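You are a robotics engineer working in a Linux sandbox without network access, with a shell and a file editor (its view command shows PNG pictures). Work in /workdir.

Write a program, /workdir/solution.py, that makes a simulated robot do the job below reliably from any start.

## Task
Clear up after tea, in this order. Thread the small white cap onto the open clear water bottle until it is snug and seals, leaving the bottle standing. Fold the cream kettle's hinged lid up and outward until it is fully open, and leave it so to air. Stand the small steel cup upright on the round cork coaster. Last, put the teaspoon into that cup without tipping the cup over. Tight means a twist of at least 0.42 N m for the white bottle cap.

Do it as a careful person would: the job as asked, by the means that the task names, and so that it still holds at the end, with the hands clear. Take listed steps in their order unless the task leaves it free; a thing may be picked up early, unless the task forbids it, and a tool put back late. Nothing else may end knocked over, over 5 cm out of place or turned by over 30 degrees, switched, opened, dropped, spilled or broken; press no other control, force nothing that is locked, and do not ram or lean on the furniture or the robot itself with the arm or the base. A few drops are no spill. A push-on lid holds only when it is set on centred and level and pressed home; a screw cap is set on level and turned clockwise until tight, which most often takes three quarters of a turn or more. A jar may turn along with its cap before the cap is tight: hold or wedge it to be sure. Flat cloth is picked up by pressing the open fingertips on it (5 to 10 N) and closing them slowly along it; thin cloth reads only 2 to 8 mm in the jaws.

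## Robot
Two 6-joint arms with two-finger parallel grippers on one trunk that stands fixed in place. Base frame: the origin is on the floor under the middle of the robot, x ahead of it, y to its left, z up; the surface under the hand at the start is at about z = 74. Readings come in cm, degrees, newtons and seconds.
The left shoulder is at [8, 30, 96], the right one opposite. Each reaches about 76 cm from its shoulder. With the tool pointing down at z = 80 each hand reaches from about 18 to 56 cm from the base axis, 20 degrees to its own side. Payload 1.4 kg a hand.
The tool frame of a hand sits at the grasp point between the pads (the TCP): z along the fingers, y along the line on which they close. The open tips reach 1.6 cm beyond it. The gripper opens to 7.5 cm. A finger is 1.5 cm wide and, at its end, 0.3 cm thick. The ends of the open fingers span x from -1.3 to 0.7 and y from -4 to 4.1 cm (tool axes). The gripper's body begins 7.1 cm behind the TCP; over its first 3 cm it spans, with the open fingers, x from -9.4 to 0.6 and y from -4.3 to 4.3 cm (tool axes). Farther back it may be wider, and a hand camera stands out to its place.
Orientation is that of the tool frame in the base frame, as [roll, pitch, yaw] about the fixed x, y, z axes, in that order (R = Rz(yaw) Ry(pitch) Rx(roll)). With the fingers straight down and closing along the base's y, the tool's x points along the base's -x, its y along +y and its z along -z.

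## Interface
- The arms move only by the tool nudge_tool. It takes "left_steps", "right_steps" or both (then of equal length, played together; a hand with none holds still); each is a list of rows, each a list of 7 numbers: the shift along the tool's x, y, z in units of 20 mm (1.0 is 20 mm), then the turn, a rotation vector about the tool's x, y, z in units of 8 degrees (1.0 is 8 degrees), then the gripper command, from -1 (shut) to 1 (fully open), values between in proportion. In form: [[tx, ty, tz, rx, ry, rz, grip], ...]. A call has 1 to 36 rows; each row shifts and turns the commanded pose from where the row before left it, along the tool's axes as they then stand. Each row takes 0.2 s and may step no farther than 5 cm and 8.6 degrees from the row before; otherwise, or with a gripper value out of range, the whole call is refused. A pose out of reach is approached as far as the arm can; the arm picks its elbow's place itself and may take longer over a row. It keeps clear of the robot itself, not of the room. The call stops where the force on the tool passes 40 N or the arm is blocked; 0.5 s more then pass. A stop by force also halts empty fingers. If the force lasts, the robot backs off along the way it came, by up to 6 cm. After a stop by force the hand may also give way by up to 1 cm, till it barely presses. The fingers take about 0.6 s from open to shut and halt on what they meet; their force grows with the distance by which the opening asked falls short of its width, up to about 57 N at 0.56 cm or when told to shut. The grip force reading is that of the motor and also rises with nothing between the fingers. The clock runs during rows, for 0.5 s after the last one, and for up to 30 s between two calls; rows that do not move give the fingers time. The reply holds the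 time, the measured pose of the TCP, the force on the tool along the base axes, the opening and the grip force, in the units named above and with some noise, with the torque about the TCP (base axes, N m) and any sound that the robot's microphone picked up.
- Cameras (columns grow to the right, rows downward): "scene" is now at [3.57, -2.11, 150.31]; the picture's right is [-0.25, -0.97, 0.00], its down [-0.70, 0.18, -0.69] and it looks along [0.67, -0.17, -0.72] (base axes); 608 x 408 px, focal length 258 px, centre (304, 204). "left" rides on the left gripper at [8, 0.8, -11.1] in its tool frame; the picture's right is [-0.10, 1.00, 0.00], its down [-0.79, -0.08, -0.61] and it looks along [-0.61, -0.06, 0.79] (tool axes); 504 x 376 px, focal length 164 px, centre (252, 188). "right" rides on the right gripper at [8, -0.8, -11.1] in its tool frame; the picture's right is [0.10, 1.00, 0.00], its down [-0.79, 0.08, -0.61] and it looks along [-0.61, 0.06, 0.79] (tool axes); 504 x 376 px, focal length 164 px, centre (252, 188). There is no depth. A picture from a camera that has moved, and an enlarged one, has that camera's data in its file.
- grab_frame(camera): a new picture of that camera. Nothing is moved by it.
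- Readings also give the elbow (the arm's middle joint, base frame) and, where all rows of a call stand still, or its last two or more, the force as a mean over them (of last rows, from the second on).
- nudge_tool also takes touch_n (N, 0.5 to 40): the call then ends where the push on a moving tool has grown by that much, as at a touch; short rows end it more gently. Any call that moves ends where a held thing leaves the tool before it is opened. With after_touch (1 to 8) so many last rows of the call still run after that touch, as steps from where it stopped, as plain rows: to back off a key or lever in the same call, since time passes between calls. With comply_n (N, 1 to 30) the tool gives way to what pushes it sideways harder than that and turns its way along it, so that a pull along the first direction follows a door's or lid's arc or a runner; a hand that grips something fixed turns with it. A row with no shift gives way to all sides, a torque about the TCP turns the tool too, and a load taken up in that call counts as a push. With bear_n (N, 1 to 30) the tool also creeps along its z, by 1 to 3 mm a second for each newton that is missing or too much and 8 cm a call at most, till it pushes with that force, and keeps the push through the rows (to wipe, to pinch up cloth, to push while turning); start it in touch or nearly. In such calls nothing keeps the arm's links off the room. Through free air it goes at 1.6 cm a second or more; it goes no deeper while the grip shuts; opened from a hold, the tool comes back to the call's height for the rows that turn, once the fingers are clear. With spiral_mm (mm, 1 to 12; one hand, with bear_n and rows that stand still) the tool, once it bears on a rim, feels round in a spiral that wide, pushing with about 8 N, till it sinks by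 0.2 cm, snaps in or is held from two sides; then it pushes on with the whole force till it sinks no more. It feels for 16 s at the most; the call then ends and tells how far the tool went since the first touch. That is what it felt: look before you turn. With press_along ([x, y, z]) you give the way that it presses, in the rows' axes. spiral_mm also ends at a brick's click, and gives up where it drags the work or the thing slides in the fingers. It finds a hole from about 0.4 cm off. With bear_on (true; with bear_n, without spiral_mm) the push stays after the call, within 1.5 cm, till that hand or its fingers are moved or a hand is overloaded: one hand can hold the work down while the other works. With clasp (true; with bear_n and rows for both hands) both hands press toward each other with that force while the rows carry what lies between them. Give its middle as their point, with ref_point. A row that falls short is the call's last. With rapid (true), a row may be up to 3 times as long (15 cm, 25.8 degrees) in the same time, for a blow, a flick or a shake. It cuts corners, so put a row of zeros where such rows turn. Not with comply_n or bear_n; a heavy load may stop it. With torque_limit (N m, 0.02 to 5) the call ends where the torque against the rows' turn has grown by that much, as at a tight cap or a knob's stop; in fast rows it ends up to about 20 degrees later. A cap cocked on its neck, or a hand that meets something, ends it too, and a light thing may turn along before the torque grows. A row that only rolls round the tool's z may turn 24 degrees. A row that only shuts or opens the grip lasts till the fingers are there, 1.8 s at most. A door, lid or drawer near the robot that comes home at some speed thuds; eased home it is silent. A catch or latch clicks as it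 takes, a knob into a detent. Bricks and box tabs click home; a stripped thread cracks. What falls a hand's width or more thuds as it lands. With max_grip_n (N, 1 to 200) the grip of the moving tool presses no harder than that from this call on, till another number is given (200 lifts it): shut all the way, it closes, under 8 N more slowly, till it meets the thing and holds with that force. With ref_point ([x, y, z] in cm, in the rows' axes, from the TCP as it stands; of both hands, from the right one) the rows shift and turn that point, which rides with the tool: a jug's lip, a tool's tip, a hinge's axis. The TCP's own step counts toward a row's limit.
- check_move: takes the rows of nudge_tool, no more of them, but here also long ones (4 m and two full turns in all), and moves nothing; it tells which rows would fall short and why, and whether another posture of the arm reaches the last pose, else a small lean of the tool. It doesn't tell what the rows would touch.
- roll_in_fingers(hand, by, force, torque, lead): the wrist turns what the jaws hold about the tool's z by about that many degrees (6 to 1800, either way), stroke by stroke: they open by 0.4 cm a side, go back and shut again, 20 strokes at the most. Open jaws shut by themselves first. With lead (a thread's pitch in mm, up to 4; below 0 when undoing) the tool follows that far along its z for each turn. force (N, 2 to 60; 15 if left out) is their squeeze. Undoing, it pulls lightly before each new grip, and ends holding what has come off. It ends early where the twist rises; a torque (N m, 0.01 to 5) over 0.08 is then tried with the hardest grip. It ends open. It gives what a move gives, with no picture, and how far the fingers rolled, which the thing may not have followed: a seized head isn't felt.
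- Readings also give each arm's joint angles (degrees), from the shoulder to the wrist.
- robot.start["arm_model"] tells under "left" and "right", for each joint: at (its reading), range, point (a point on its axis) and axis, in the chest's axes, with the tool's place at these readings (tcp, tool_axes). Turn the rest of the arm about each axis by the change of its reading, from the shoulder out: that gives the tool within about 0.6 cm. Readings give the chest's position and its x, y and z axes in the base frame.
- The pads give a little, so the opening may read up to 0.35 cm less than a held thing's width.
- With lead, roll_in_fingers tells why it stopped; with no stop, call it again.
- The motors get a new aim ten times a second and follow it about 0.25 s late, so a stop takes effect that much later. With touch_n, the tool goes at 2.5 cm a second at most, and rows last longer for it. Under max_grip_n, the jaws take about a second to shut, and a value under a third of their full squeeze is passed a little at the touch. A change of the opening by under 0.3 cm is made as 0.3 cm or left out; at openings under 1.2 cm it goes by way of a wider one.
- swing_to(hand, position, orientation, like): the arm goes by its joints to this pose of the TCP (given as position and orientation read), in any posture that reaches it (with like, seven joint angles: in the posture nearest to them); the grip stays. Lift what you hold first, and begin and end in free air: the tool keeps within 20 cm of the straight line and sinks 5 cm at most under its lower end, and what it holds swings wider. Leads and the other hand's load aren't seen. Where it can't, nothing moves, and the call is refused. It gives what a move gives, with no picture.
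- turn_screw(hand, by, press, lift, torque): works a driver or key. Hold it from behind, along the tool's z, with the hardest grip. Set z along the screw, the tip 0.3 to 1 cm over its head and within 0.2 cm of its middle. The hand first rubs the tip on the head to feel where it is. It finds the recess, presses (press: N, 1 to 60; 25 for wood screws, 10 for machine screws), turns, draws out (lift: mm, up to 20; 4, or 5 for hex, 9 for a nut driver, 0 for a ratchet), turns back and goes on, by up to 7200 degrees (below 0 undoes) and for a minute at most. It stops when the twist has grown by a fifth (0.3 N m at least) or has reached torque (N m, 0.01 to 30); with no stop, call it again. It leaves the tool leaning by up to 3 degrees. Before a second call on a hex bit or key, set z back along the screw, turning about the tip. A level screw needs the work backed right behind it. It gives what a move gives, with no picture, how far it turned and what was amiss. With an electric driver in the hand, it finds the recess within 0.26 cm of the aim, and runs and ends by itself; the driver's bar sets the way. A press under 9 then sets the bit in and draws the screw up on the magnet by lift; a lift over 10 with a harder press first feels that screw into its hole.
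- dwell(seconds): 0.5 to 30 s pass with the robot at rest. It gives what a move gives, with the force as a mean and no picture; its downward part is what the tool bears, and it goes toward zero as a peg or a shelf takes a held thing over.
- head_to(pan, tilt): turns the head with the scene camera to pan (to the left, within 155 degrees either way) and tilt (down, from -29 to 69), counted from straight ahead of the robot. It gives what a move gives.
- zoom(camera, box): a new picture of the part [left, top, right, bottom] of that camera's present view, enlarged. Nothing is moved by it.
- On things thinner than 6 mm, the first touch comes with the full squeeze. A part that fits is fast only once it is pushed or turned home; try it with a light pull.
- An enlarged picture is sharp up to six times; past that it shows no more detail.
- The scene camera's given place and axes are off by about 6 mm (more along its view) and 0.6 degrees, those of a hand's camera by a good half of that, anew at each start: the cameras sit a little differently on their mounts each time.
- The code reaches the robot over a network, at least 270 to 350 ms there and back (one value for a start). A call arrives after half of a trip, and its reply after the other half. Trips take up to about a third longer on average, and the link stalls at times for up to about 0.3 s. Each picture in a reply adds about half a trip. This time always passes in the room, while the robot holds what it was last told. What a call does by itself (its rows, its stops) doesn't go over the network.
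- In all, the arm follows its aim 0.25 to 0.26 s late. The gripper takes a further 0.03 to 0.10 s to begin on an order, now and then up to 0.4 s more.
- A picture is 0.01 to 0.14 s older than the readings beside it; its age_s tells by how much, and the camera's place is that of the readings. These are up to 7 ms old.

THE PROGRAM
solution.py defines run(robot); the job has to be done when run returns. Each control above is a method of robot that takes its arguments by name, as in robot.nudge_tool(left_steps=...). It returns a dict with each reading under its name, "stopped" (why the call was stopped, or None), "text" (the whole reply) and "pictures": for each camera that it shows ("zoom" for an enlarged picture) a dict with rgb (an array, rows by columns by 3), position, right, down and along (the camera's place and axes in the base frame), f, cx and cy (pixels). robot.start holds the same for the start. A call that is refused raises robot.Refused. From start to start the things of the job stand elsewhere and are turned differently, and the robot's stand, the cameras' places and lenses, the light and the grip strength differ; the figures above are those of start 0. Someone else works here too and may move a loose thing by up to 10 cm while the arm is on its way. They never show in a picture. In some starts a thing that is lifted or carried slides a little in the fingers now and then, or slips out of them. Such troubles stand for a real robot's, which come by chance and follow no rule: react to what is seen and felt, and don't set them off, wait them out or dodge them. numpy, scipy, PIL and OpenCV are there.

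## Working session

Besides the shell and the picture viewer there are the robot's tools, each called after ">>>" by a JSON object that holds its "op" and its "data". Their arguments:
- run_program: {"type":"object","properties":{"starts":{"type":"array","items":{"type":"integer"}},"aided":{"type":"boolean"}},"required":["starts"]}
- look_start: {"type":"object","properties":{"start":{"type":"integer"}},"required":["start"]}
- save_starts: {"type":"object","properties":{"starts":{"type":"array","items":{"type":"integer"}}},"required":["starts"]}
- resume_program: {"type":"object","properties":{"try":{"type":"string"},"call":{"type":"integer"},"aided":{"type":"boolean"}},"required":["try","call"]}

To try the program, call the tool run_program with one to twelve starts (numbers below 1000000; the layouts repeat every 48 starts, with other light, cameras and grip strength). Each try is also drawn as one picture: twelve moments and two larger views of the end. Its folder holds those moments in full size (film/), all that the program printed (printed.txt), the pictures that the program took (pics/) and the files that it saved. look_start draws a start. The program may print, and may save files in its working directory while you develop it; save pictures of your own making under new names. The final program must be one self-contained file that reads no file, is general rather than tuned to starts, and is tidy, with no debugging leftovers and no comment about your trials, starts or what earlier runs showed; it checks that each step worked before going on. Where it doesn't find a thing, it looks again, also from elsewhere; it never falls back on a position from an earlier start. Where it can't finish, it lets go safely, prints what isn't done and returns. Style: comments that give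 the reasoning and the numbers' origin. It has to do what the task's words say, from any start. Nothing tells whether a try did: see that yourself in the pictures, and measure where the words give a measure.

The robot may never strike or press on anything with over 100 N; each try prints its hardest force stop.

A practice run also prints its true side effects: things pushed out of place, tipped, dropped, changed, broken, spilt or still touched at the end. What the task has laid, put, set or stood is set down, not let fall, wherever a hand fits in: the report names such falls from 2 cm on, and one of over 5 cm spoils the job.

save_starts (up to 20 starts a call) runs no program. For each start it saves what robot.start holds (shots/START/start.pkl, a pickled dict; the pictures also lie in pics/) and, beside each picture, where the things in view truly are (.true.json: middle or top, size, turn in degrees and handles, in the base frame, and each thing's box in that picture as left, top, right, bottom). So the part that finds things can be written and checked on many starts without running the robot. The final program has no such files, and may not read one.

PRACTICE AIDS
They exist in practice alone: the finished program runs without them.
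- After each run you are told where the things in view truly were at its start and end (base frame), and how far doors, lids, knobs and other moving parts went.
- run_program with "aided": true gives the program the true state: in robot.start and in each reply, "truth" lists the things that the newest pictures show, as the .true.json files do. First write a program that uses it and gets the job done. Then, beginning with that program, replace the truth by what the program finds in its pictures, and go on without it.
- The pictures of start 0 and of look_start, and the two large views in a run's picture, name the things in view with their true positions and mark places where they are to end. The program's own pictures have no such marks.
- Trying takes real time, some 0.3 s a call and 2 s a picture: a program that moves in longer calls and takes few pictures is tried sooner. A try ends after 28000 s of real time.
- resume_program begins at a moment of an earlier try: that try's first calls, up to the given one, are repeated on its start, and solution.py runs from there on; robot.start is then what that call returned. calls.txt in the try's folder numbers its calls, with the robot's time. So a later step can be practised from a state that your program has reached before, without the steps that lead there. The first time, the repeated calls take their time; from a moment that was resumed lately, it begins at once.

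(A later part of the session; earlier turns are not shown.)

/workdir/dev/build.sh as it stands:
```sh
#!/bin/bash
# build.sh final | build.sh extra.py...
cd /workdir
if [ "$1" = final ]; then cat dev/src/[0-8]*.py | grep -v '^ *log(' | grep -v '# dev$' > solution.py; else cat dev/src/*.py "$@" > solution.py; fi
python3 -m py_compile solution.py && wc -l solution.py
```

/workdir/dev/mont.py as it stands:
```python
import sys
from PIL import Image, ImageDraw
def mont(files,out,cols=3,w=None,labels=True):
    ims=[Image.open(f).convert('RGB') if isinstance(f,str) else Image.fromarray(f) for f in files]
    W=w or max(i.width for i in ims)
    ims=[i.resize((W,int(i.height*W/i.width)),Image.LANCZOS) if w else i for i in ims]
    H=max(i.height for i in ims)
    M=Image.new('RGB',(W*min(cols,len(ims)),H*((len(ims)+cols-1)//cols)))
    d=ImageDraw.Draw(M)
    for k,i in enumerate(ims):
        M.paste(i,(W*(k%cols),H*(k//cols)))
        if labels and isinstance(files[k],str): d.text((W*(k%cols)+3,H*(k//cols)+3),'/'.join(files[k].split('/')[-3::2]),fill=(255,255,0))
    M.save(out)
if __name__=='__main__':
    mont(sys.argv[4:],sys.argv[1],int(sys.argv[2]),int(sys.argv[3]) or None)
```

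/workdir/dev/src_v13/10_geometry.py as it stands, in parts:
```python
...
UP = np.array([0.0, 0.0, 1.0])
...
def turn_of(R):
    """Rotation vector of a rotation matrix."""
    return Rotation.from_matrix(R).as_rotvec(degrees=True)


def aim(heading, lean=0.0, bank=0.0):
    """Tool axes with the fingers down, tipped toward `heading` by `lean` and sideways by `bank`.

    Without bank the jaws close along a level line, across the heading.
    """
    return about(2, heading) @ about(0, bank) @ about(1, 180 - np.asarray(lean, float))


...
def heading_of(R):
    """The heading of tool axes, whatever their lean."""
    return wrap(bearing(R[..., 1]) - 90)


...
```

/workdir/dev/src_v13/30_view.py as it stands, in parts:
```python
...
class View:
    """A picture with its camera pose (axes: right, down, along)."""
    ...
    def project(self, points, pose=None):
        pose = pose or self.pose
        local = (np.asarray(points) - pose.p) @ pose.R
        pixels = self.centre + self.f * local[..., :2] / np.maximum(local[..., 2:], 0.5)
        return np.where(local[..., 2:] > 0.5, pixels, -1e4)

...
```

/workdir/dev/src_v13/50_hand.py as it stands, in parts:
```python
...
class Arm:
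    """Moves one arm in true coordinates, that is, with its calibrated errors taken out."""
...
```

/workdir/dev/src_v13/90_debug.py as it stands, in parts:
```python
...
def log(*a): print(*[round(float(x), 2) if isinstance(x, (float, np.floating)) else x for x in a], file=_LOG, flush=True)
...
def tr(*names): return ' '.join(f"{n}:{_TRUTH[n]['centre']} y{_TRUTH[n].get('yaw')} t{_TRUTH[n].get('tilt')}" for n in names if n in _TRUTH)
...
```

```bash
cd /workdir && sed -n '/STEP screw/,/STEP open/p' runs/056_start36/log.txt | grep -v "^  ring" | cut -c1-215 | head -150
```

```text
STEP screw the cap onto the bottle
hold 62.0 91.0 12.7 1.3 -0.08 cap [-70.  40.  25. -60.]
  #56 80.1 r n=1 [ 27.32 -38.09  97.05] F [-1.8, 0.8, -1.6] T [0.05, -0.02, 0.04] g 7.5 0.1  
  #57 87.0 r n=30 [57.8   5.44 86.77] F [-7.6, -3.6, 3.6] T [0.05, 0.03, -0.06] g 7.5 0.2  
  #58 88.0 r n=1 [57.79  5.63 86.44] F [-3.0, -2.0, 2.7] T [-0.06, 0.0, 0.0] g 7.5 0.0  
again bottle scene [61.27 12.4  74.  ] [61.27 12.4  74.  ] 1.0 0.9 water bottle:[61.5, 13.0, 82.9] y178.0 t0
  #60 89.8 r n=2 [59.15  8.34 86.61] F [-6.2, -4.3, 3.3] T [0.04, -0.05, 0.03] g 7.5 0.1  
  #61 90.8 r n=1 [59.15  8.31 86.43] F [1.5, 1.7, 1.1] T [-0.03, 0.02, 0.0] g 7.5 0.1  
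hand sees bottle [-0.23  0.37  0.59] [-0.04  0.19  0.  ] 0.77 0.81 water bottle:[61.5, 13.0, 82.9] y178.0 t0
  #65 93.3 r n=1 [58.55  8.09 85.59] F [5.4, 3.1, -5.5] T [0.0, -0.06, 0.02] g 7.5 0.1  
  #66 94.3 r n=1 [58.82  8.29 87.66] F [9.2, 4.3, -5.0] T [-0.08, 0.01, 0.05] g 7.5 0.1  
  #67 95.3 r n=1 [58.66  8.22 87.35] F [-0.4, -0.7, 0.4] T [-0.02, -0.02, -0.02] g 7.5 0.0  
  #68 96.4 r n=1 [58.62  8.21 87.15] F [-1.9, -1.3, 1.5] T [0.05, -0.06, 0.02] g 7.5 0.1  
  #69 98.6 r n=7 [60.56 11.72 87.57] F [-6.6, -4.1, 1.9] T [0.0, -0.05, 0.07] g 7.5 0.1  
  #70 100.4 r n=1 [60.53 11.79 87.57] F [-6.6, -4.4, 3.7] T [0.01, -0.03, 0.04] g 6.42 51.4 {'max_grip_n': 200} 
held bottle [61.27 12.4  74.  ] [61.37 12.38 91.9 ] 0.98 0.63 water bottle:[61.5, 13.0, 83.0] y178.0 t0
  #72 102.1 l n=1 [26.94 37.96 96.58] F [-2.7, -1.3, -0.1] T [0.01, 0.01, -0.06] g 6.51 0.0  
  #73 108.0 l n=25 [60.82 21.56 82.42] F [-12.0, -1.5, 0.6] T [0.13, 0.04, 0.04] g 6.51 0.1  
  #74 109.0 l n=1 [60.47 21.34 81.79] F [3.0, 0.5, 0.9] T [0.06, -0.02, 0.03] g 6.51 0.1  
again cap left [60.66 20.49 74.  ] [60.65 20.48 74.  ] 1.0 1.0 white bottle cap:[60.9, 21.0, 74.8] y-180.0 t0
  #77 111.5 l n=3 [60.33 21.58 78.41] F [-1.7, -0.7, 1.5] T [0.05, 0.07, 0.08] g 6.51 0.0  
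  #78 112.6 l n=1 [60.21 21.33 78.02] F [1.0, 0.7, -1.2] T [0.05, -0.04, -0.01] g 6.51 0.1  
  #79 113.6 l n=1 [60.42 21.54 78.67] F [-4.4, -0.3, -1.5] T [0.03, -0.02, 0.04] g 6.51 0.1  
  #80 114.6 l n=1 [60.14 21.33 78.04] F [6.9, 0.0, -1.7] T [0.04, 0.0, 0.0] g 6.51 0.1  
  #81 115.6 l n=1 [60.33 21.36 78.54] F [10.5, 0.6, -3.2] T [-0.04, 0.04, -0.04] g 6.51 0.1  
again cap left [60.65 20.48 74.  ] [60.64 20.52 74.  ] 0.79 1.0 white bottle cap:[60.9, 21.0, 74.8] y-180.0 t0
  #84 118.5 l n=5 [60.39 21.47 75.99] F [0.2, 0.6, 1.6] T [-0.01, 0.05, -0.03] g 6.51 0.0  
  #85 120.1 l n=1 [60.3  21.56 75.67] F [-1.1, 0.4, 1.2] T [0.04, 0.06, -0.01] g 4.21 40.6 {'max_grip_n': 45} 
  #86 121.8 l n=4 [59.99 21.52 78.07] F [1.4, 0.2, -2.3] T [-0.01, -0.05, 0.04] g 4.21 41.1  
in hand cap 4.21 [np.float64(1.0), np.float64(1.0)] 0.67 [ 0.15 -0.01  0.01  0.   -0.    0.  ] [60.3  20.59 76.29] white bottle cap:[60.4, 20.9, 77.1] y180.0 t1
  #88 127.0 l n=19 [60.44 11.61 95.38] F [-5.6, 3.2, -1.6] T [-0.1, -0.02, -0.07] g 4.21 40.7  
  #89 128.0 l n=1 [60.51 12.08 95.06] F [10.9, -5.3, 1.8] T [0.01, 0.03, 0.03] g 4.21 40.6  
in hand cap 4.21 [np.float64(0.66), np.float64(0.36)] 0.57 [-0.    0.   -0.02 -0.    0.    0.  ] [61.37 12.49 93.29] white bottle cap:[61.6, 13.2, 93.8] y-85.0 t1
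  #91 129.6 l n=1 [60.42 12.02 93.94] F [13.3, -5.7, 2.4] T [-0.07, 0.1, 0.0] g 4.21 41.2  
  #92 130.8 l n=2 [60.47 12.03 93.56] F [6.4, -2.1, 2.4] T [-0.08, 0.05, 0.0] g 4.21 40.6  
  #93 132.4 l n=4 [60.31 12.46 92.77] F [3.2, -1.2, 0.9] T [0.02, 0.0, 0.14] g 4.21 40.1  
  #94 133.6 l n=2 [60.27 12.25 92.8 ] F [3.1, -0.5, 0.6] T [-0.12, 0.11, -0.07] g 4.21 40.3  
seat 60 [-0.15  0.08 -0.89]
  #95 134.7 l n=1 [60.28 12.39 92.78] F [-3.4, 0.7, -0.3] T [-0.06, 0.01, 0.05] g 4.21 40.3  
  #96 135.9 l n=1 [60.28 12.6  92.85] F [1.1, 0.6, 0.5] T [-0.01, 0.05, -0.04] g 5.59 0.1  
  #97 137.2 l n=2 [60.51 12.13 93.06] F [-12.0, 6.1, -3.7] T [-0.02, -0.01, -0.12] g 5.61 0.1  
  #98 138.2 l n=1 [60.53 12.09 92.77] F [-10.4, 6.4, -2.3] T [-0.07, -0.03, -0.08] g 5.61 0.0  
  #99 139.6 l n=1 [60.61 12.04 92.8 ] F [-2.1, 2.3, 0.7] T [-0.07, 0.07, -0.05] g 4.19 40.2 {'max_grip_n': 45} 
  #100 141.2 l n=4 [60.67 12.31 92.71] F [6.6, -3.8, 4.2] T [-0.05, 0.09, 0.08] g 4.19 40.4  
  #101 142.6 l n=3 [60.69 12.36 92.71] F [7.7, -4.0, 5.3] T [-0.13, 0.26, 0.12] g 4.21 41.2  
  #102 144.1 l n=3 [60.7 12.5 92.7] F [8.6, -3.8, 5.3] T [-0.12, 0.23, 0.15] g 4.21 41.2  
  #103 145.5 l n=3 [60.68 12.48 92.63] F [-2.3, 0.8, 2.1] T [-0.2, -0.02, 0.1] g 4.21 41.0  
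  #104 146.9 l n=3 [60.73 12.63 92.64] F [5.1, -1.6, 3.7] T [-0.19, 0.2, 0.09] g 4.21 41.4  
  #105 148.3 l n=3 [60.73 12.81 92.55] F [-6.5, 0.7, 0.7] T [-0.22, 0.02, 0.11] g 4.21 40.7  
  #106 149.8 l n=3 [60.77 12.94 92.54] F [-7.9, 1.6, 0.7] T [-0.26, -0.09, 0.09] g 4.21 40.9  
  #107 151.2 l n=3 [60.8  13.01 92.54] F [-6.7, 1.5, 0.4] T [-0.13, 0.13, 0.1] g 4.21 41.2  
  #108 152.6 l n=3 [60.86 13.13 92.51] F [-7.7, 0.6, 1.3] T [-0.13, 0.17, 0.12] g 4.21 41.4  
  #109 154.0 l n=3 [60.9  13.16 92.52] F [-8.8, 0.5, 0.5] T [-0.19, 0.02, 0.12] g 4.21 41.8  
  #110 155.1 l n=1 [60.98 13.15 92.54] F [-9.2, 0.9, -0.6] T [-0.18, -0.02, 0.14] g 4.21 41.6  
stroke -1.0 84.46 0.14 [ 0.09 -0.03 -0.09] 4.21 water bottle:[61.7, 13.0, 82.9] y178.0 t0 white bottle cap:[61.7, 12.9, 91.7] y179.0 t0
  #111 156.1 l n=1 [60.98 13.12 92.61] F [-10.6, 0.5, 1.9] T [0.0, -0.07, 0.05] g 4.21 41.1  
  #112 158.2 l n=1 [60.98 13.04 92.7 ] F [0.0, -0.2, -0.6] T [-0.02, -0.05, -0.02] g 5.59 0.0  
  #113 162.0 l n=15 [60.53 11.98 92.62] F [0.1, 0.7, 0.8] T [-0.07, 0.07, -0.09] g 5.59 0.1  
  #114 163.0 l n=1 [60.57 11.99 92.39] F [5.7, -1.8, 0.6] T [0.0, 0.07, -0.06] g 5.59 0.2  
  #115 164.5 l n=1 [60.53 12.13 92.21] F [2.8, -0.8, 0.3] T [-0.08, -0.02, -0.02] g 4.23 40.7 {'max_grip_n': 45} 
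  #116 166.1 l n=4 [60.7  12.33 92.09] F [8.4, -3.6, 3.7] T [-0.15, -0.1, 0.14] g 4.21 40.1  
  #117 167.5 l n=3 [60.79 12.39 92.08] F [6.8, -2.5, 2.8] T [-0.22, -0.19, 0.14] g 4.21 40.6  
  #118 169.0 l n=3 [60.85 12.46 92.05] F [3.5, -1.6, 0.9] T [-0.43, -0.19, 0.16] g 4.21 40.1  
  #119 170.4 l n=3 [60.84 12.59 92.03] F [6.5, -3.0, 2.7] T [-0.3, 0.01, 0.46] g 4.21 41.1  
  #120 171.6 l n=2 [60.86 12.86 92.01] F [7.2, -3.3, 2.9] T [-0.15, 0.2, 0.86] g 4.21 40.6  
stroke -1.0 32.1 0.86 [ 0.42  0.36 -0.62] 4.21 water bottle:[61.9, 12.5, 83.2] y176.0 t7 white bottle cap:[62.5, 13.3, 91.8] y144.0 t7
  #121 172.7 l n=1 [60.93 12.98 92.04] F [3.3, -2.6, 2.7] T [-0.03, 0.18, 0.22] g 4.21 40.2  
  #122 173.9 l n=1 [60.84 13.04 91.97] F [-2.1, 0.2, 0.1] T [0.01, -0.01, 0.08] g 5.61 0.1  
  #123 175.1 l n=2 [60.49 12.67 92.69] F [-9.5, 5.4, -3.0] T [-0.04, -0.08, -0.08] g 5.61 0.0  
  #124 176.1 l n=1 [60.54 12.58 92.71] F [-7.6, 3.4, -0.4] T [-0.03, -0.01, -0.04] g 5.61 0.1  
  #125 177.2 l n=1 [60.65 12.5  92.88] F [6.5, -1.3, 1.1] T [-0.12, 0.13, -0.02] g 5.59 0.2  
  #126 178.2 l n=1 [60.72 12.45 92.78] F [3.4, -1.0, 1.7] T [-0.05, 0.08, -0.04] g 5.59 0.0  
  #127 179.3 l n=1 [60.58 12.57 92.81] F [6.1, -1.3, 1.3] T [-0.03, 0.02, 0.01] g 5.61 0.0  
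  #128 180.3 l n=1 [60.6  12.54 92.7 ] F [-3.7, 2.7, 0.2] T [-0.07, -0.03, -0.03] g 5.59 0.0  
  #129 181.4 l n=1 [60.6  12.55 92.71] F [1.8, 0.6, 1.3] T [-0.02, 0.14, 0.02] g 5.61 0.1  
  #131 183.7 l n=0 [60.66 12.63 92.79] F [2.2, -1.4, 1.2] T [0.01, 0.03, -0.02] g 5.61 0.1 {'hand': 'left', 'position': [60.86, 12.71, 93.42], 'orientation': [-178.6, 42.6, 179.9], 'like': [19.8, 42.1, 0.0, 64.7, 31
  #132 185.1 l n=1 [60.62 12.67 92.75] F [-3.5, 2.8, -0.8] T [-0.06, -0.1, -0.01] g 4.23 40.9 {'max_grip_n': 45} 
  #133 186.8 l n=4 [60.74 12.81 92.65] F [5.1, -2.2, 4.9] T [-0.12, -0.09, 0.11] g 4.23 41.5  
  #134 188.2 l n=3 [60.76 12.93 92.63] F [2.6, -0.6, 2.1] T [-0.25, -0.15, 0.12] g 4.23 40.7  
  #135 189.6 l n=3 [60.81 13.05 92.54] F [-7.0, 2.4, 0.7] T [-0.32, -0.08, 0.15] g 4.23 40.6  
  #136 191.1 l n=3 [60.87 13.18 92.55] F [-6.9, 2.1, 1.0] T [-0.3, -0.09, 0.14] g 4.23 40.9  
  #137 192.7 l n=3 [60.93 13.31 92.59] F [6.4, -0.7, 4.5] T [-0.18, 0.11, 0.13] g 4.23 41.2  
  #138 194.1 l n=3 [60.98 13.47 92.52] F [-7.5, 1.6, 0.8] T [-0.24, -0.04, 0.09] g 4.23 41.5  
  #139 195.6 l n=3 [61.12 13.58 92.51] F [-8.2, 0.9, 0.7] T [-0.21, 0.04, 0.07] g 4.23 40.9  
  #140 196.8 l n=2 [61.12 13.71 92.52] F [-12.2, 0.5, -0.3] T [-0.08, 0.03, 0.16] g 4.23 40.5  
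stroke -1.0 59.0 0.16 [ 0.23  0.53 -0.11] 4.23 water bottle:[61.9, 12.5, 83.1] y177.0 t5 white bottle cap:[62.3, 13.1, 91.8] y86.0 t5
  #141 197.8 l n=1 [61.16 13.64 92.67] F [11.6, -0.3, 4.1] T [-0.04, 0.09, -0.08] g 4.23 40.5  
  #142 199.1 l n=1 [61.13 13.68 92.64] F [-0.1, 0.3, 0.5] T [-0.01, 0.03, -0.01] g 5.63 0.1  
  #143 203.0 l n=15 [60.49 11.89 92.66] F [7.8, -3.8, 2.4] T [-0.04, 0.11, -0.08] g 5.63 0.1  
  #144 204.0 l n=1 [60.69 12.22 92.24] F [6.7, -2.8, 3.4] T [-0.01, 0.12, 0.01] g 5.63 0.0  
  #145 205.0 l n=1 [60.42 12.07 92.83] F [-2.5, 2.0, -1.6] T [-0.03, -0.04, -0.04] g 5.63 0.1  
  #146 206.0 l n=1 [60.68 11.94 92.22] F [4.1, -1.2, 0.6] T [-0.08, 0.04, -0.03] g 5.61 0.0  
  #147 207.1 l n=1 [60.59 11.99 92.4 ] F [8.3, -3.8, 1.0] T [0.02, -0.08, 0.01] g 5.63 0.1  
  #148 209.0 l n=1 [60.3  12.25 92.95] F [12.3, -6.3, 2.4] T [0.03, 0.02, 0.08] g 3.38 37.9 {'max_grip_n': 45} 
SETBACK the cap isn't on the neck
spot kettle scene [70.58 -5.89 74.  ] 0.92 0.56 kettle:[74.0, -5.0, 83.8] y0.0 t0
spot bottle scene [62.63 11.87 74.  ] 0.2 0.4 water bottle:[61.6, 11.5, 83.3] y175.0 t19
spot coaster scene [44.83  2.04 74.  ] 0.99 1.0 coaster:[45.4, 2.6, 74.3] y135.0 t0
spot cup scene [ 47.87 -29.57  74.  ] 0.0 0.0 steel cup:[48.6, -28.6, 76.6] y-6.0 t0
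spot spoon scene [ 39.6  -17.45  74.  ] 0.88 0.81 teaspoon:[40.4, -16.6, 74.7] y-100.0 t0
  #157 215.5 l n=1 [60.27 12.18 92.94] F [12.4, -5.4, 2.9] T [-0.05, 0.05, 0.03] g 3.36 36.2  
  #158 216.7 l n=1 [60.2  12.11 93.03] F [-4.0, 1.7, -3.6] T [0.02, -0.01, 0.01] g 5.75 0.0  
  #159 219.0 l n=7 [56.03 10.16 98.28] F [-4.0, 3.2, -2.9] T [-0.08, -0.05, -0.05] g 5.75 0.0  
  #160 220.0 r n=1 [61.13 11.34 87.75] F [-3.6, -2.3, 1.8] T [-0.02, 0.09, -0.1] g 6.39 52.0  
  #161 221.2 r n=1 [61.14 11.32 87.7 ] F [-2.0, -1.8, 2.5] T [-0.03, 0.07, -0.02] g 7.5 0.0  
  #162 223.4 r n=7 [57.78  5.2  86.75] F [5.5, 2.8, -3.2] T [0.0, 0.07, 0.0] g 7.5 0.0  
  #163 229.1 l n=24 [26.81 38.15 97.35] F [3.3, 1.4, 1.2] T [0.06, 0.01, 0.0] g 5.75 0.0  
  #164 230.1 l n=1 [26.89 37.95 97.1 ] F [1.6, 1.7, -0.4] T [0.0, 0.03, -0.03] g 5.75 0.1  
  #165 238.3 r n=36 [ 35.79 -34.83  93.97] F [-3.0, 2.1, -2.8] T [-0.05, -0.03, -0.02] g 7.5 0.0  
  #166 239.9 r n=4 [ 26.89 -37.92  96.93] F [3.9, -0.9, 0.7] T [0.04, -0.07, -0.03] g 7.5 0.0  
spot kettle scene [70.56 -5.89 74.  ] 0.96 1.0 kettle:[74.0, -5.0, 83.8] y0.0 t0
spot bottle scene [63.04 12.67 74.  ] 0.02 1.0 water bottle:[60.1, 8.9, 82.9] y178.0 t0
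found bottle scene [59.79  8.31 74.  ] 0.82 1.0 water bottle:[60.1, 8.9, 82.9] y178.0 t0
spot coaster scene [44.83  2.02 74.  ] 0.99 1.0 coaster:[45.4, 2.6, 74.3] y135.0 t0
spot cup scene [ 47.87 -29.57  74.  ] 1.0 1.0 steel cup:[48.6, -28.6, 76.6] y-6.0 t0
spot spoon scene [ 39.53 -17.35  74.  ] 0.84 1.0 teaspoon:[40.4, -16.6, 74.7] y-100.0 t0
STEP screw the cap onto the bottle
  #175 246.4 l n=8 [ 44.9   31.89 101.22] F [-3.3, -0.3, -3.5] T [0.02, 0.02, 0.03] g 5.75 0.1  
  #178 250.2 l n=9 [26.93 38.04 96.97] F [1.7, 0.3, 2.1] T [-0.03, 0.0, -0.02] g 5.75 0.0  
  #179 252.7 r n=8 [ 45.06 -32.1  100.97] F [2.6, 1.0, 0.5] T [-0.06, 0.07, -0.11] g 7.5 0.1  
  #185 257.9 r n=9 [ 26.85 -37.98  96.95] F [-0.3, 0.6, 0.0] T [0.0, -0.04, 0.05] g 7.5 0.0  
  #186 262.7 l n=20 [ 47.91   7.98 102.88] F [-6.5, 3.6, -4.5] T [0.01, 0.05, -0.06] g 5.75 0.2  
  #189 268.7 l n=20 [26.95 38.1  97.05] F [-1.9, -0.1, -1.6] T [0.03, -0.06, 0.02] g 5.75 0.0  
  #190 273.5 r n=20 [ 47.95  -8.12 102.75] F [-6.8, -4.2, -4.3] T [-0.02, 0.0, 0.02] g 7.5 0.1  
  #193 279.6 r n=20 [ 27.1  -37.95  97.09] F [5.5, -1.8, 1.7] T [-0.04, 0.03, -0.07] g 7.5 0.0  
  #194 282.6 l n=11 [32.15 15.01 99.9 ] F [-3.1, 1.0, -2.8] T [0.04, -0.01, 0.07] g 5.75 0.0  
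  #197 286.9 l n=11 [27.06 37.95 97.04] F [4.3, 1.2, 3.0] T [-0.06, 0.04, -0.03] g 5.75 0.0  
  #198 289.7 r n=10 [ 32.09 -14.89  99.88] F [-4.7, -3.2, -3.0] T [-0.02, 0.01, -0.02] g 7.5 0.1  
  #204 295.3 r n=11 [ 27.14 -37.9   97.09] F [2.6, -0.6, 1.4] T [0.03, -0.04, 0.04] g 7.5 0.0  
SETBACK the cap isn't to be seen
spot kettle scene [70.56 -5.89 74.  ] 0.96 1.0 kettle:[74.0, -5.0, 83.8] y0.0 t0
spot bottle scene [59.79  8.31 74.  ] 0.82 1.0 water bottle:[60.1, 8.9, 82.9] y178.0 t0
spot coaster scene [44.83  2.01 74.  ] 0.99 1.0 coaster:[45.4, 2.6, 74.3] y135.0 t0
spot cup scene [ 47.87 -29.57  74.  ] 1.0 1.0 steel cup:[48.6, -28.6, 76.6] y-6.0 t0
spot spoon scene [ 39.52 -17.36  74.  ] 0.84 1.0 teaspoon:[40.4, -16.6, 74.7] y-100.0 t0
spot kettle scene [70.56 -5.89 74.  ] 0.96 1.0 kettle:[74.0, -5.0, 83.8] y0.0 t0
spot bottle scene [59.79  8.31 74.  ] 0.82 1.0 water bottle:[60.1, 8.9, 82.9] y178.0 t0
spot coaster scene [44.83  2.01 74.  ] 1.0 1.0 coaster:[45.4, 2.6, 74.3] y135.0 t0
spot cup scene [ 47.87 -29.57  74.  ] 1.0 1.0 steel cup:[48.6, -28.6, 76.6] y-6.0 t0
spot spoon scene [ 39.53 -17.34  74.  ] 0.84 1.0 teaspoon:[40.4, -16.6, 74.7] y-100.0 t0
STEP screw the cap onto the bottle
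hold 54.0 91.0 12.7 1.49 -0.22 cap [  0.  40.  20. -65.]
  #216 304.6 r n=1 [ 27.03 -37.94  97.06] F [3.1, -1.3, 1.1] T [0.05, -0.04, 0.01] g 7.5 0.1  
  #217 311.4 r n=30 [55.36  2.06 86.5 ] F [-4.4, -2.4, 3.8] T [-0.03, 0.07, -0.09] g 7.5 0.1  
again bottle scene [59.79  8.31 74.  ] [59.79  8.31 74.  ] 0.79 0.89 water bottle:[60.1, 8.9, 82.9] y178.0 t0
  #219 313.2 r n=2 [57.08  4.54 86.57] F [-4.5, -3.2, 2.3] T [0.05, -0.1, 0.02] g 7.5 0.0  
hand sees bottle [-0.07  0.22  0.17] [-0.43  0.5   0.  ] 0.7 0.79 water bottle:[60.1, 8.9, 82.9] y178.0 t0
  #223 315.6 r n=1 [56.78  4.51 86.15] F [4.3, 0.5, -3.7] T [0.05, -0.07, 0.05] g 7.5 0.0  
  #224 316.7 r n=1 [56.7   4.61 86.24] F [-3.3, -2.2, -2.3] T [0.09, -0.1, 0.02] g 7.5 0.0  
  #225 317.7 r n=1 [57.03  4.41 86.64] F [-2.4, -1.5, -0.8] T [0.01, 0.04, 0.0] g 7.5 0.2  
```

```bash
cd /workdir && cat dev/x44.py | head -40; sed -n '108,122p' runs/056_start36/calls.txt; cat > dev/x50.py <<'EOF'

def run(robot):
    """close-ups of the neck from all cameras"""
    r = robot.start
    print({k: r[k] for k in r if k.startswith(('left_', 'right_'))})
    for t in r.get('truth', []):
        if 'bottle' in t['name']: print(t['name'], t['centre'], t.get('yaw'), t.get('tilt'))
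    neck = np.array(r['left_position'])
    for cam, size in (('scene', 1 / 6), ('left', 1 / 2.2), ('right', 1 / 1.5)):
        v = View(robot.grab_frame(camera=cam)['pictures'][cam])
        c = v.project(neck - 1.5 * UP); s = v.size * size; a = np.clip(c - s / 2, 0, v.size - s)
        robot.zoom(camera=cam, box=[float(x) for x in (*a, *(a + s))])
EOF
dev/build.sh dev/x50.py
```

```text
STEPS = STEPS[:1]
108 152.6 s nudge_tool
109 154.0 s nudge_tool
110 155.1 s nudge_tool
111 156.1 s nudge_tool
112 158.2 s nudge_tool
113 162.0 s nudge_tool
114 163.0 s nudge_tool
115 164.5 s nudge_tool
116 166.1 s nudge_tool
117 167.5 s nudge_tool
118 169.0 s nudge_tool
119 170.4 s nudge_tool
120 171.6 s nudge_tool
121 172.7 s nudge_tool
122 173.9 s nudge_tool
1882 solution.py
```

>>> {"op": "resume_program", "data": {"try": "056_start36", "call": 119, "aided": true}}

```text
start 36: the program ran to its end; ended at 173 s after 6 calls; force stops 0; side effects: water bottle is still touched; water bottle/cap is still touched; picture: runs/057_start36/film.png
truly, at the start (base frame, cm): water bottle middle [61.5, 13.0, 82.9], turned 178.0 degrees; kettle lid middle [71.2, -4.9, 93.9], turned to -0.0 degrees (shut 0.0, open 82.0); steel cup middle [48.6, -28.6, 76.6], turned -6.0 degrees; coaster middle [45.4, 2.6, 74.3], turned 135.0 degrees; teaspoon middle [40.4, -16.6, 74.7], turned -100.0 degrees; white bottle cap middle [60.9, 21.0, 74.8], turned -180.0 degrees; battery middle [60.5, -51.0, 74.5], turned 90.0 degrees; battery middle [63.0, -51.0, 74.5], turned -100.0 degrees; used battery box middle [58.0, -60.5, 76.2], turned -180.0 degrees; wipe pack lid middle [74.5, 41.5, 79.0], turned to -0.0 degrees (shut 0.0, open 150.0); wet wipe pack middle [74.5, 41.5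, 76.6], turned 112.0 degrees; drying cloth middle [77.9, -37.2, 74.1], its own corners [[88.5, -21.3, 74.2], [62.9, -26.3, 74.5], [67.7, -52.2, 74.1], [93.2, -47.1, 74.3]], 100% lying open; kettle switch middle [76.4, -14.7, 76.2], turned to -0.0 degrees (shut 0.0, open 14.0); kettle middle [74.0, -5.0, 83.8], turned 0.0 degrees
truly, at the end (base frame, cm): water bottle middle [61.8, 12.3, 83.2], turned 176.0 degrees; kettle lid middle [71.2, -4.9, 93.9], turned to -0.0 degrees (shut 0.0, open 82.0); coaster middle [45.4, 2.6, 74.3], turned 135.0 degrees; teaspoon middle [40.4, -16.6, 74.7], turned -100.0 degrees; white bottle cap middle [62.5, 13.1, 91.9], turned 147.0 degrees; kettle middle [74.0, -5.0, 83.8], turned 0.0 degrees; steel flask middle [92.0, 22.9, 84.6], turned 60.0 degrees; kettle switch middle [76.4, -14.7, 76.2], turned to -0.0 degrees (shut 0.0, open 14.0); wipe pack lid middle [74.5, 41.5, 79.0], turned to -0.0 degrees (shut 0.0, open 150.0); wet wipe pack middle [74.5, 41.5, 76.6], turned 112.0 degrees; blue bottle cap middle [96.5, 3.9, 89.8], turned 180.0 degrees; frosted bottle middle [96.5, 3.9, 82.1], turned -180.0 degrees; white strainer collar middle [94.8, 36.4, 75.8], turned 180.0 degrees; toothpick tray middle [89.0, -18.5, 74.4], turned -160.0 degrees
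truly, parts that move: kettle lid turns from 0 (shut) to 82 (open) degrees: -0 at the start, -0 to -0 on the way, -0 at the end; wipe pack lid turns from 0 (shut) to 150 (open) degrees: -0 at the start, -0 to -0 on the way, -0 at the end; kettle switch turns from 0 (shut) to 14 (open) degrees: -0 at the start, -0 to -0 on the way, -0 at the end
{'left_position': [61.05, 12.8, 92.78], 'left_orientation': [-176.3, 42.5, 176.7], 'left_force': [7.8, -2.4, 2.3], 'left_ft_torque': [-0.31, 0.03, 0.45], 'left_finger_gap': 4.21, 'left_finger_force': 40.8, 'left_joint angles': [18.4, 41.9, 0.0, 66.8, 29.1, 96.5, 11.2], 'left_elbow': [24.59, 23.8, 115.7], 'right_position': [60.67, 12.37, 89.04], 'right_orientation': [14.5, 85.0, 76.6], 'right_force': [-2.8, -2.3, 1.9], 'right_ft_torque': [0.07, 0.27, -0.28], 'right_finger_gap': 6.42, 'right_finger_force': 52.0, 'right_joint angles': [30.3, 67.6, 0.0, 72.0, -55.2, 58.4, 4.2], 'right_elbow': [28.82, -16.69, 106.11]}
water bottle [61.8, 12.3, 83.2] 176.0 8
white bottle cap [62.5, 13.1, 91.9] 147.0 7
blue bottle cap [96.5, 3.9, 89.8] 180.0 0
frosted bottle [96.5, 3.9, 82.1] -180.0 0
```

```bash
cd /workdir && ls runs/057_start36/pics/*.png | tail -8; python3 dev/mont.py dev/v.png 3 608 $(ls runs/057_start36/pics/*.png | tail -6)
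```

```text
runs/057_start36/pics/144_scene.png
runs/057_start36/pics/145_zoom.png
runs/057_start36/pics/146_left.png
runs/057_start36/pics/147_zoom.png
runs/057_start36/pics/148_right.png
runs/057_start36/pics/149_zoom.png
```

View /workdir/dev/v.png

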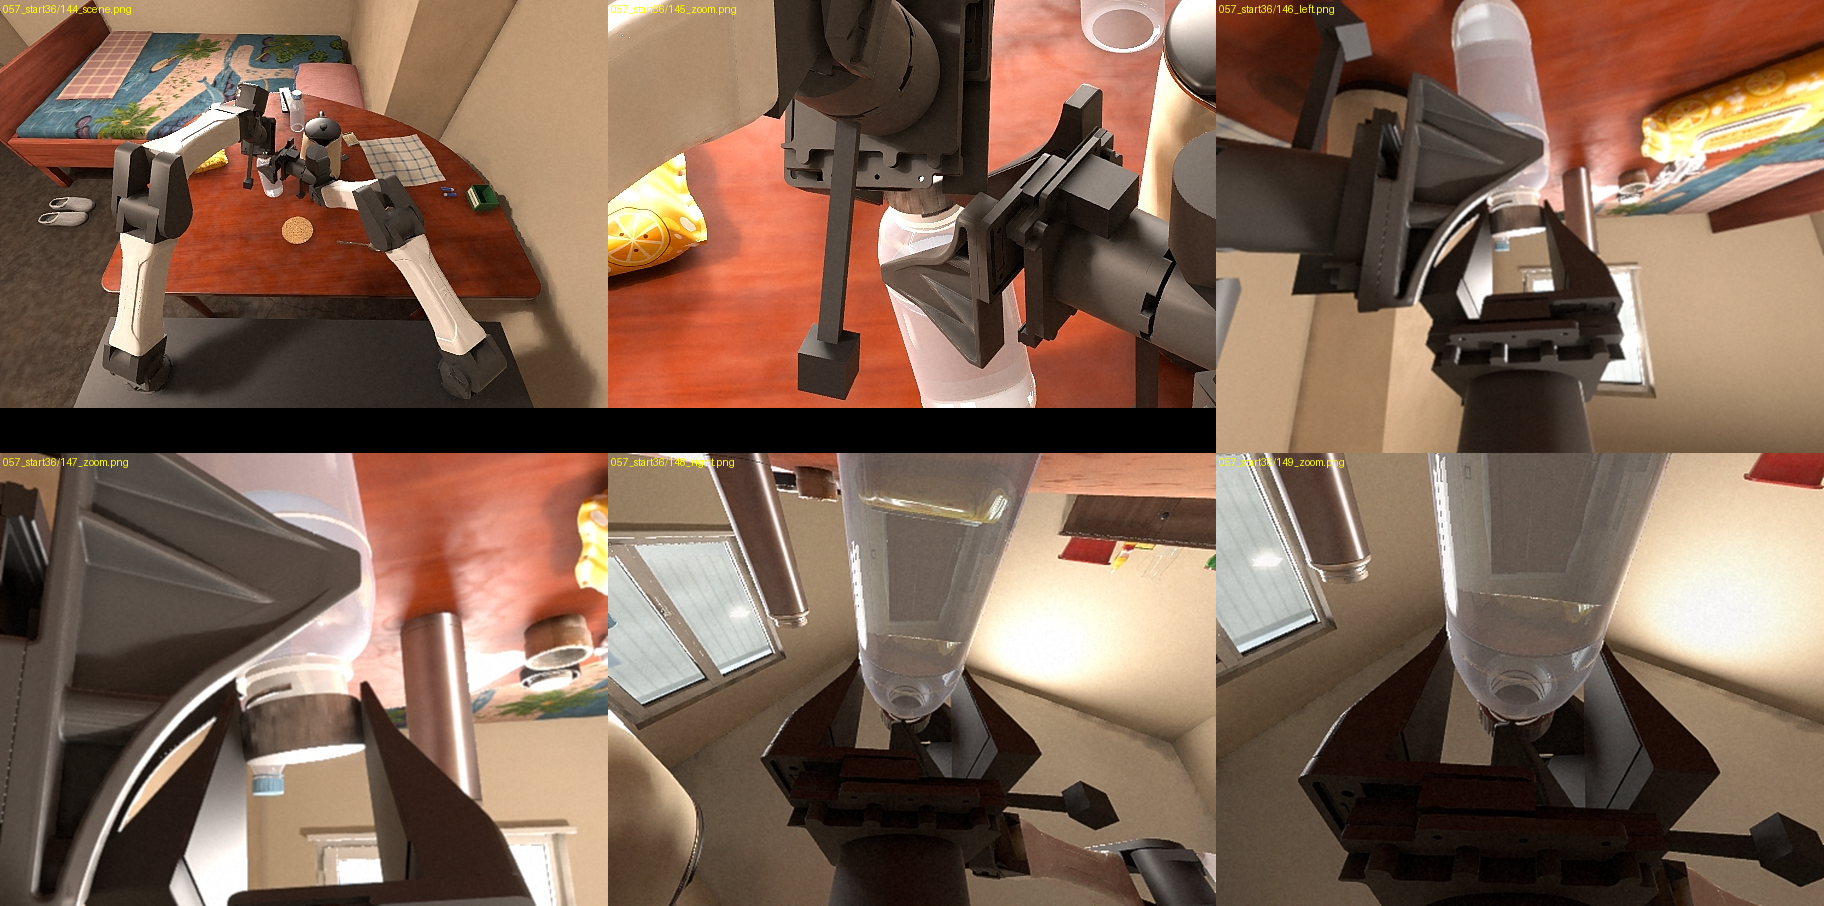

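```bash
cd /workdir && cat > dev/x51.py <<'EOF'

STEPS = STEPS[:1]
_send, _stroke = Arm.send, stroke
class Enough(BaseException): pass
_S = {'on': False, 'n': 0}
def _peek(rig):
    r = rig.robot.zoom(camera='left', box=[150, 60, 354, 212]) if _S.get('pics') else rig.robot.grab_frame(camera='left')
    for t in r.get('truth', []): _TRUTH[t['name']] = t
    L, R = rig.arms['left'].pose, rig.arms['right'].pose
    log('   peek', tr('water bottle', 'white bottle cap'), 'L', turn_of(aim(heading_of(L.R)).T @ L.R), heading_of(L.R), 'R', R.p, heading_of(R.R), rig.readings['right_force'], rig.readings['right_ft_torque'])
def send(self, *a, **k):
    s = _send(self, *a, **k)
    if _S['on']: _peek(self.rig)
    return s
_jaws = Arm.jaws
def jaws(self, *a, **k):
    _jaws(self, *a, **k)
    if _S['on']: _peek(self.rig)
Arm.send, Arm.jaws = send, jaws
def stroke(*a):
    _S['n'] += 1; _S['on'] = True
    if _S['n'] > 3: raise Enough
    return _stroke(*a)
_run2 = run
def run(robot):
    with suppress(Enough): _run2(robot)
EOF
dev/build.sh dev/x51.py
```

```text
1896 solution.py
```

>>> {"op": "run_program", "data": {"starts": [36], "aided": true}}

```text
start 36: the program ran to its end; ended at 244 s after 207 calls; force stops 0; side effects: water bottle is still touched; picture: runs/058_start36/film.png
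truly, at the start (base frame, cm): water bottle middle [61.5, 13.0, 82.9], turned 178.0 degrees; kettle lid middle [71.2, -4.9, 93.9], turned to -0.0 degrees (shut 0.0, open 82.0); steel cup middle [48.6, -28.6, 76.6], turned -6.0 degrees; coaster middle [45.4, 2.6, 74.3], turned 135.0 degrees; teaspoon middle [40.4, -16.6, 74.7], turned -100.0 degrees; white bottle cap middle [60.9, 21.0, 74.8], turned -180.0 degrees; battery middle [60.5, -51.0, 74.5], turned 90.0 degrees; battery middle [63.0, -51.0, 74.5], turned -100.0 degrees; used battery box middle [58.0, -60.5, 76.2], turned -180.0 degrees; wipe pack lid middle [74.5, 41.5, 79.0], turned to -0.0 degrees (shut 0.0, open 150.0); wet wipe pack middle [74.5, 41.5, 76.6], turned 112.0 degrees; drying cloth middle [77.9, -37.2, 74.1], its own corners [[88.5, -21.3, 74.2], [62.9, -26.3, 74.5], [67.7, -52.2, 74.1], [93.2, -47.1, 74.3]], 100% lying open; kettle switch middle [76.4, -14.7, 76.2], turned to -0.0 degrees (shut 0.0, open 14.0); kettle middle [74.0, -5.0, 83.8], turned 0.0 degrees
truly, at the end (base frame, cm): water bottle middle [61.5, 12.7, 83.1], turned 177.0 degrees; kettle lid middle [71.2, -4.9, 93.9], turned to -0.0 degrees (shut 0.0, open 82.0); steel cup middle [48.6, -28.6, 76.6], turned -6.0 degrees; coaster middle [45.4, 2.6, 74.3], turned 135.0 degrees; teaspoon middle [40.4, -16.6, 74.7], turned -100.0 degrees; white bottle cap middle [61.8, 13.0, 91.6], turned 5.0 degrees; kettle middle [74.0, -5.0, 83.8], turned 0.0 degrees; steel flask middle [92.0, 22.9, 84.6], turned 60.0 degrees; wipe pack lid middle [74.5, 41.5, 79.0], turned to -0.0 degrees (shut 0.0, open 150.0); kettle switch middle [76.4, -14.7, 76.2], turned to -0.0 degrees (shut 0.0, open 14.0); wet wipe pack middle [74.5,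 41.5, 76.6], turned 112.0 degrees; blue bottle cap middle [96.5, 3.9, 89.8], turned 180.0 degrees; frosted bottle middle [96.5, 3.9, 82.1], turned -180.0 degrees; white strainer collar middle [94.8, 36.4, 75.8], turned 180.0 degrees; toothpick tray middle [89.0, -18.5, 74.4], turned -160.0 degrees
truly, parts that move: kettle lid turns from 0 (shut) to 82 (open) degrees: -0 at the start, -0 to -0 on the way, -0 at the end; wipe pack lid turns from 0 (shut) to 150 (open) degrees: -0 at the start, -0 to -0 on the way, -0 at the end; kettle switch turns from 0 (shut) to 14 (open) degrees: -0 at the start, -0 to -0 on the way, -0 at the end
```

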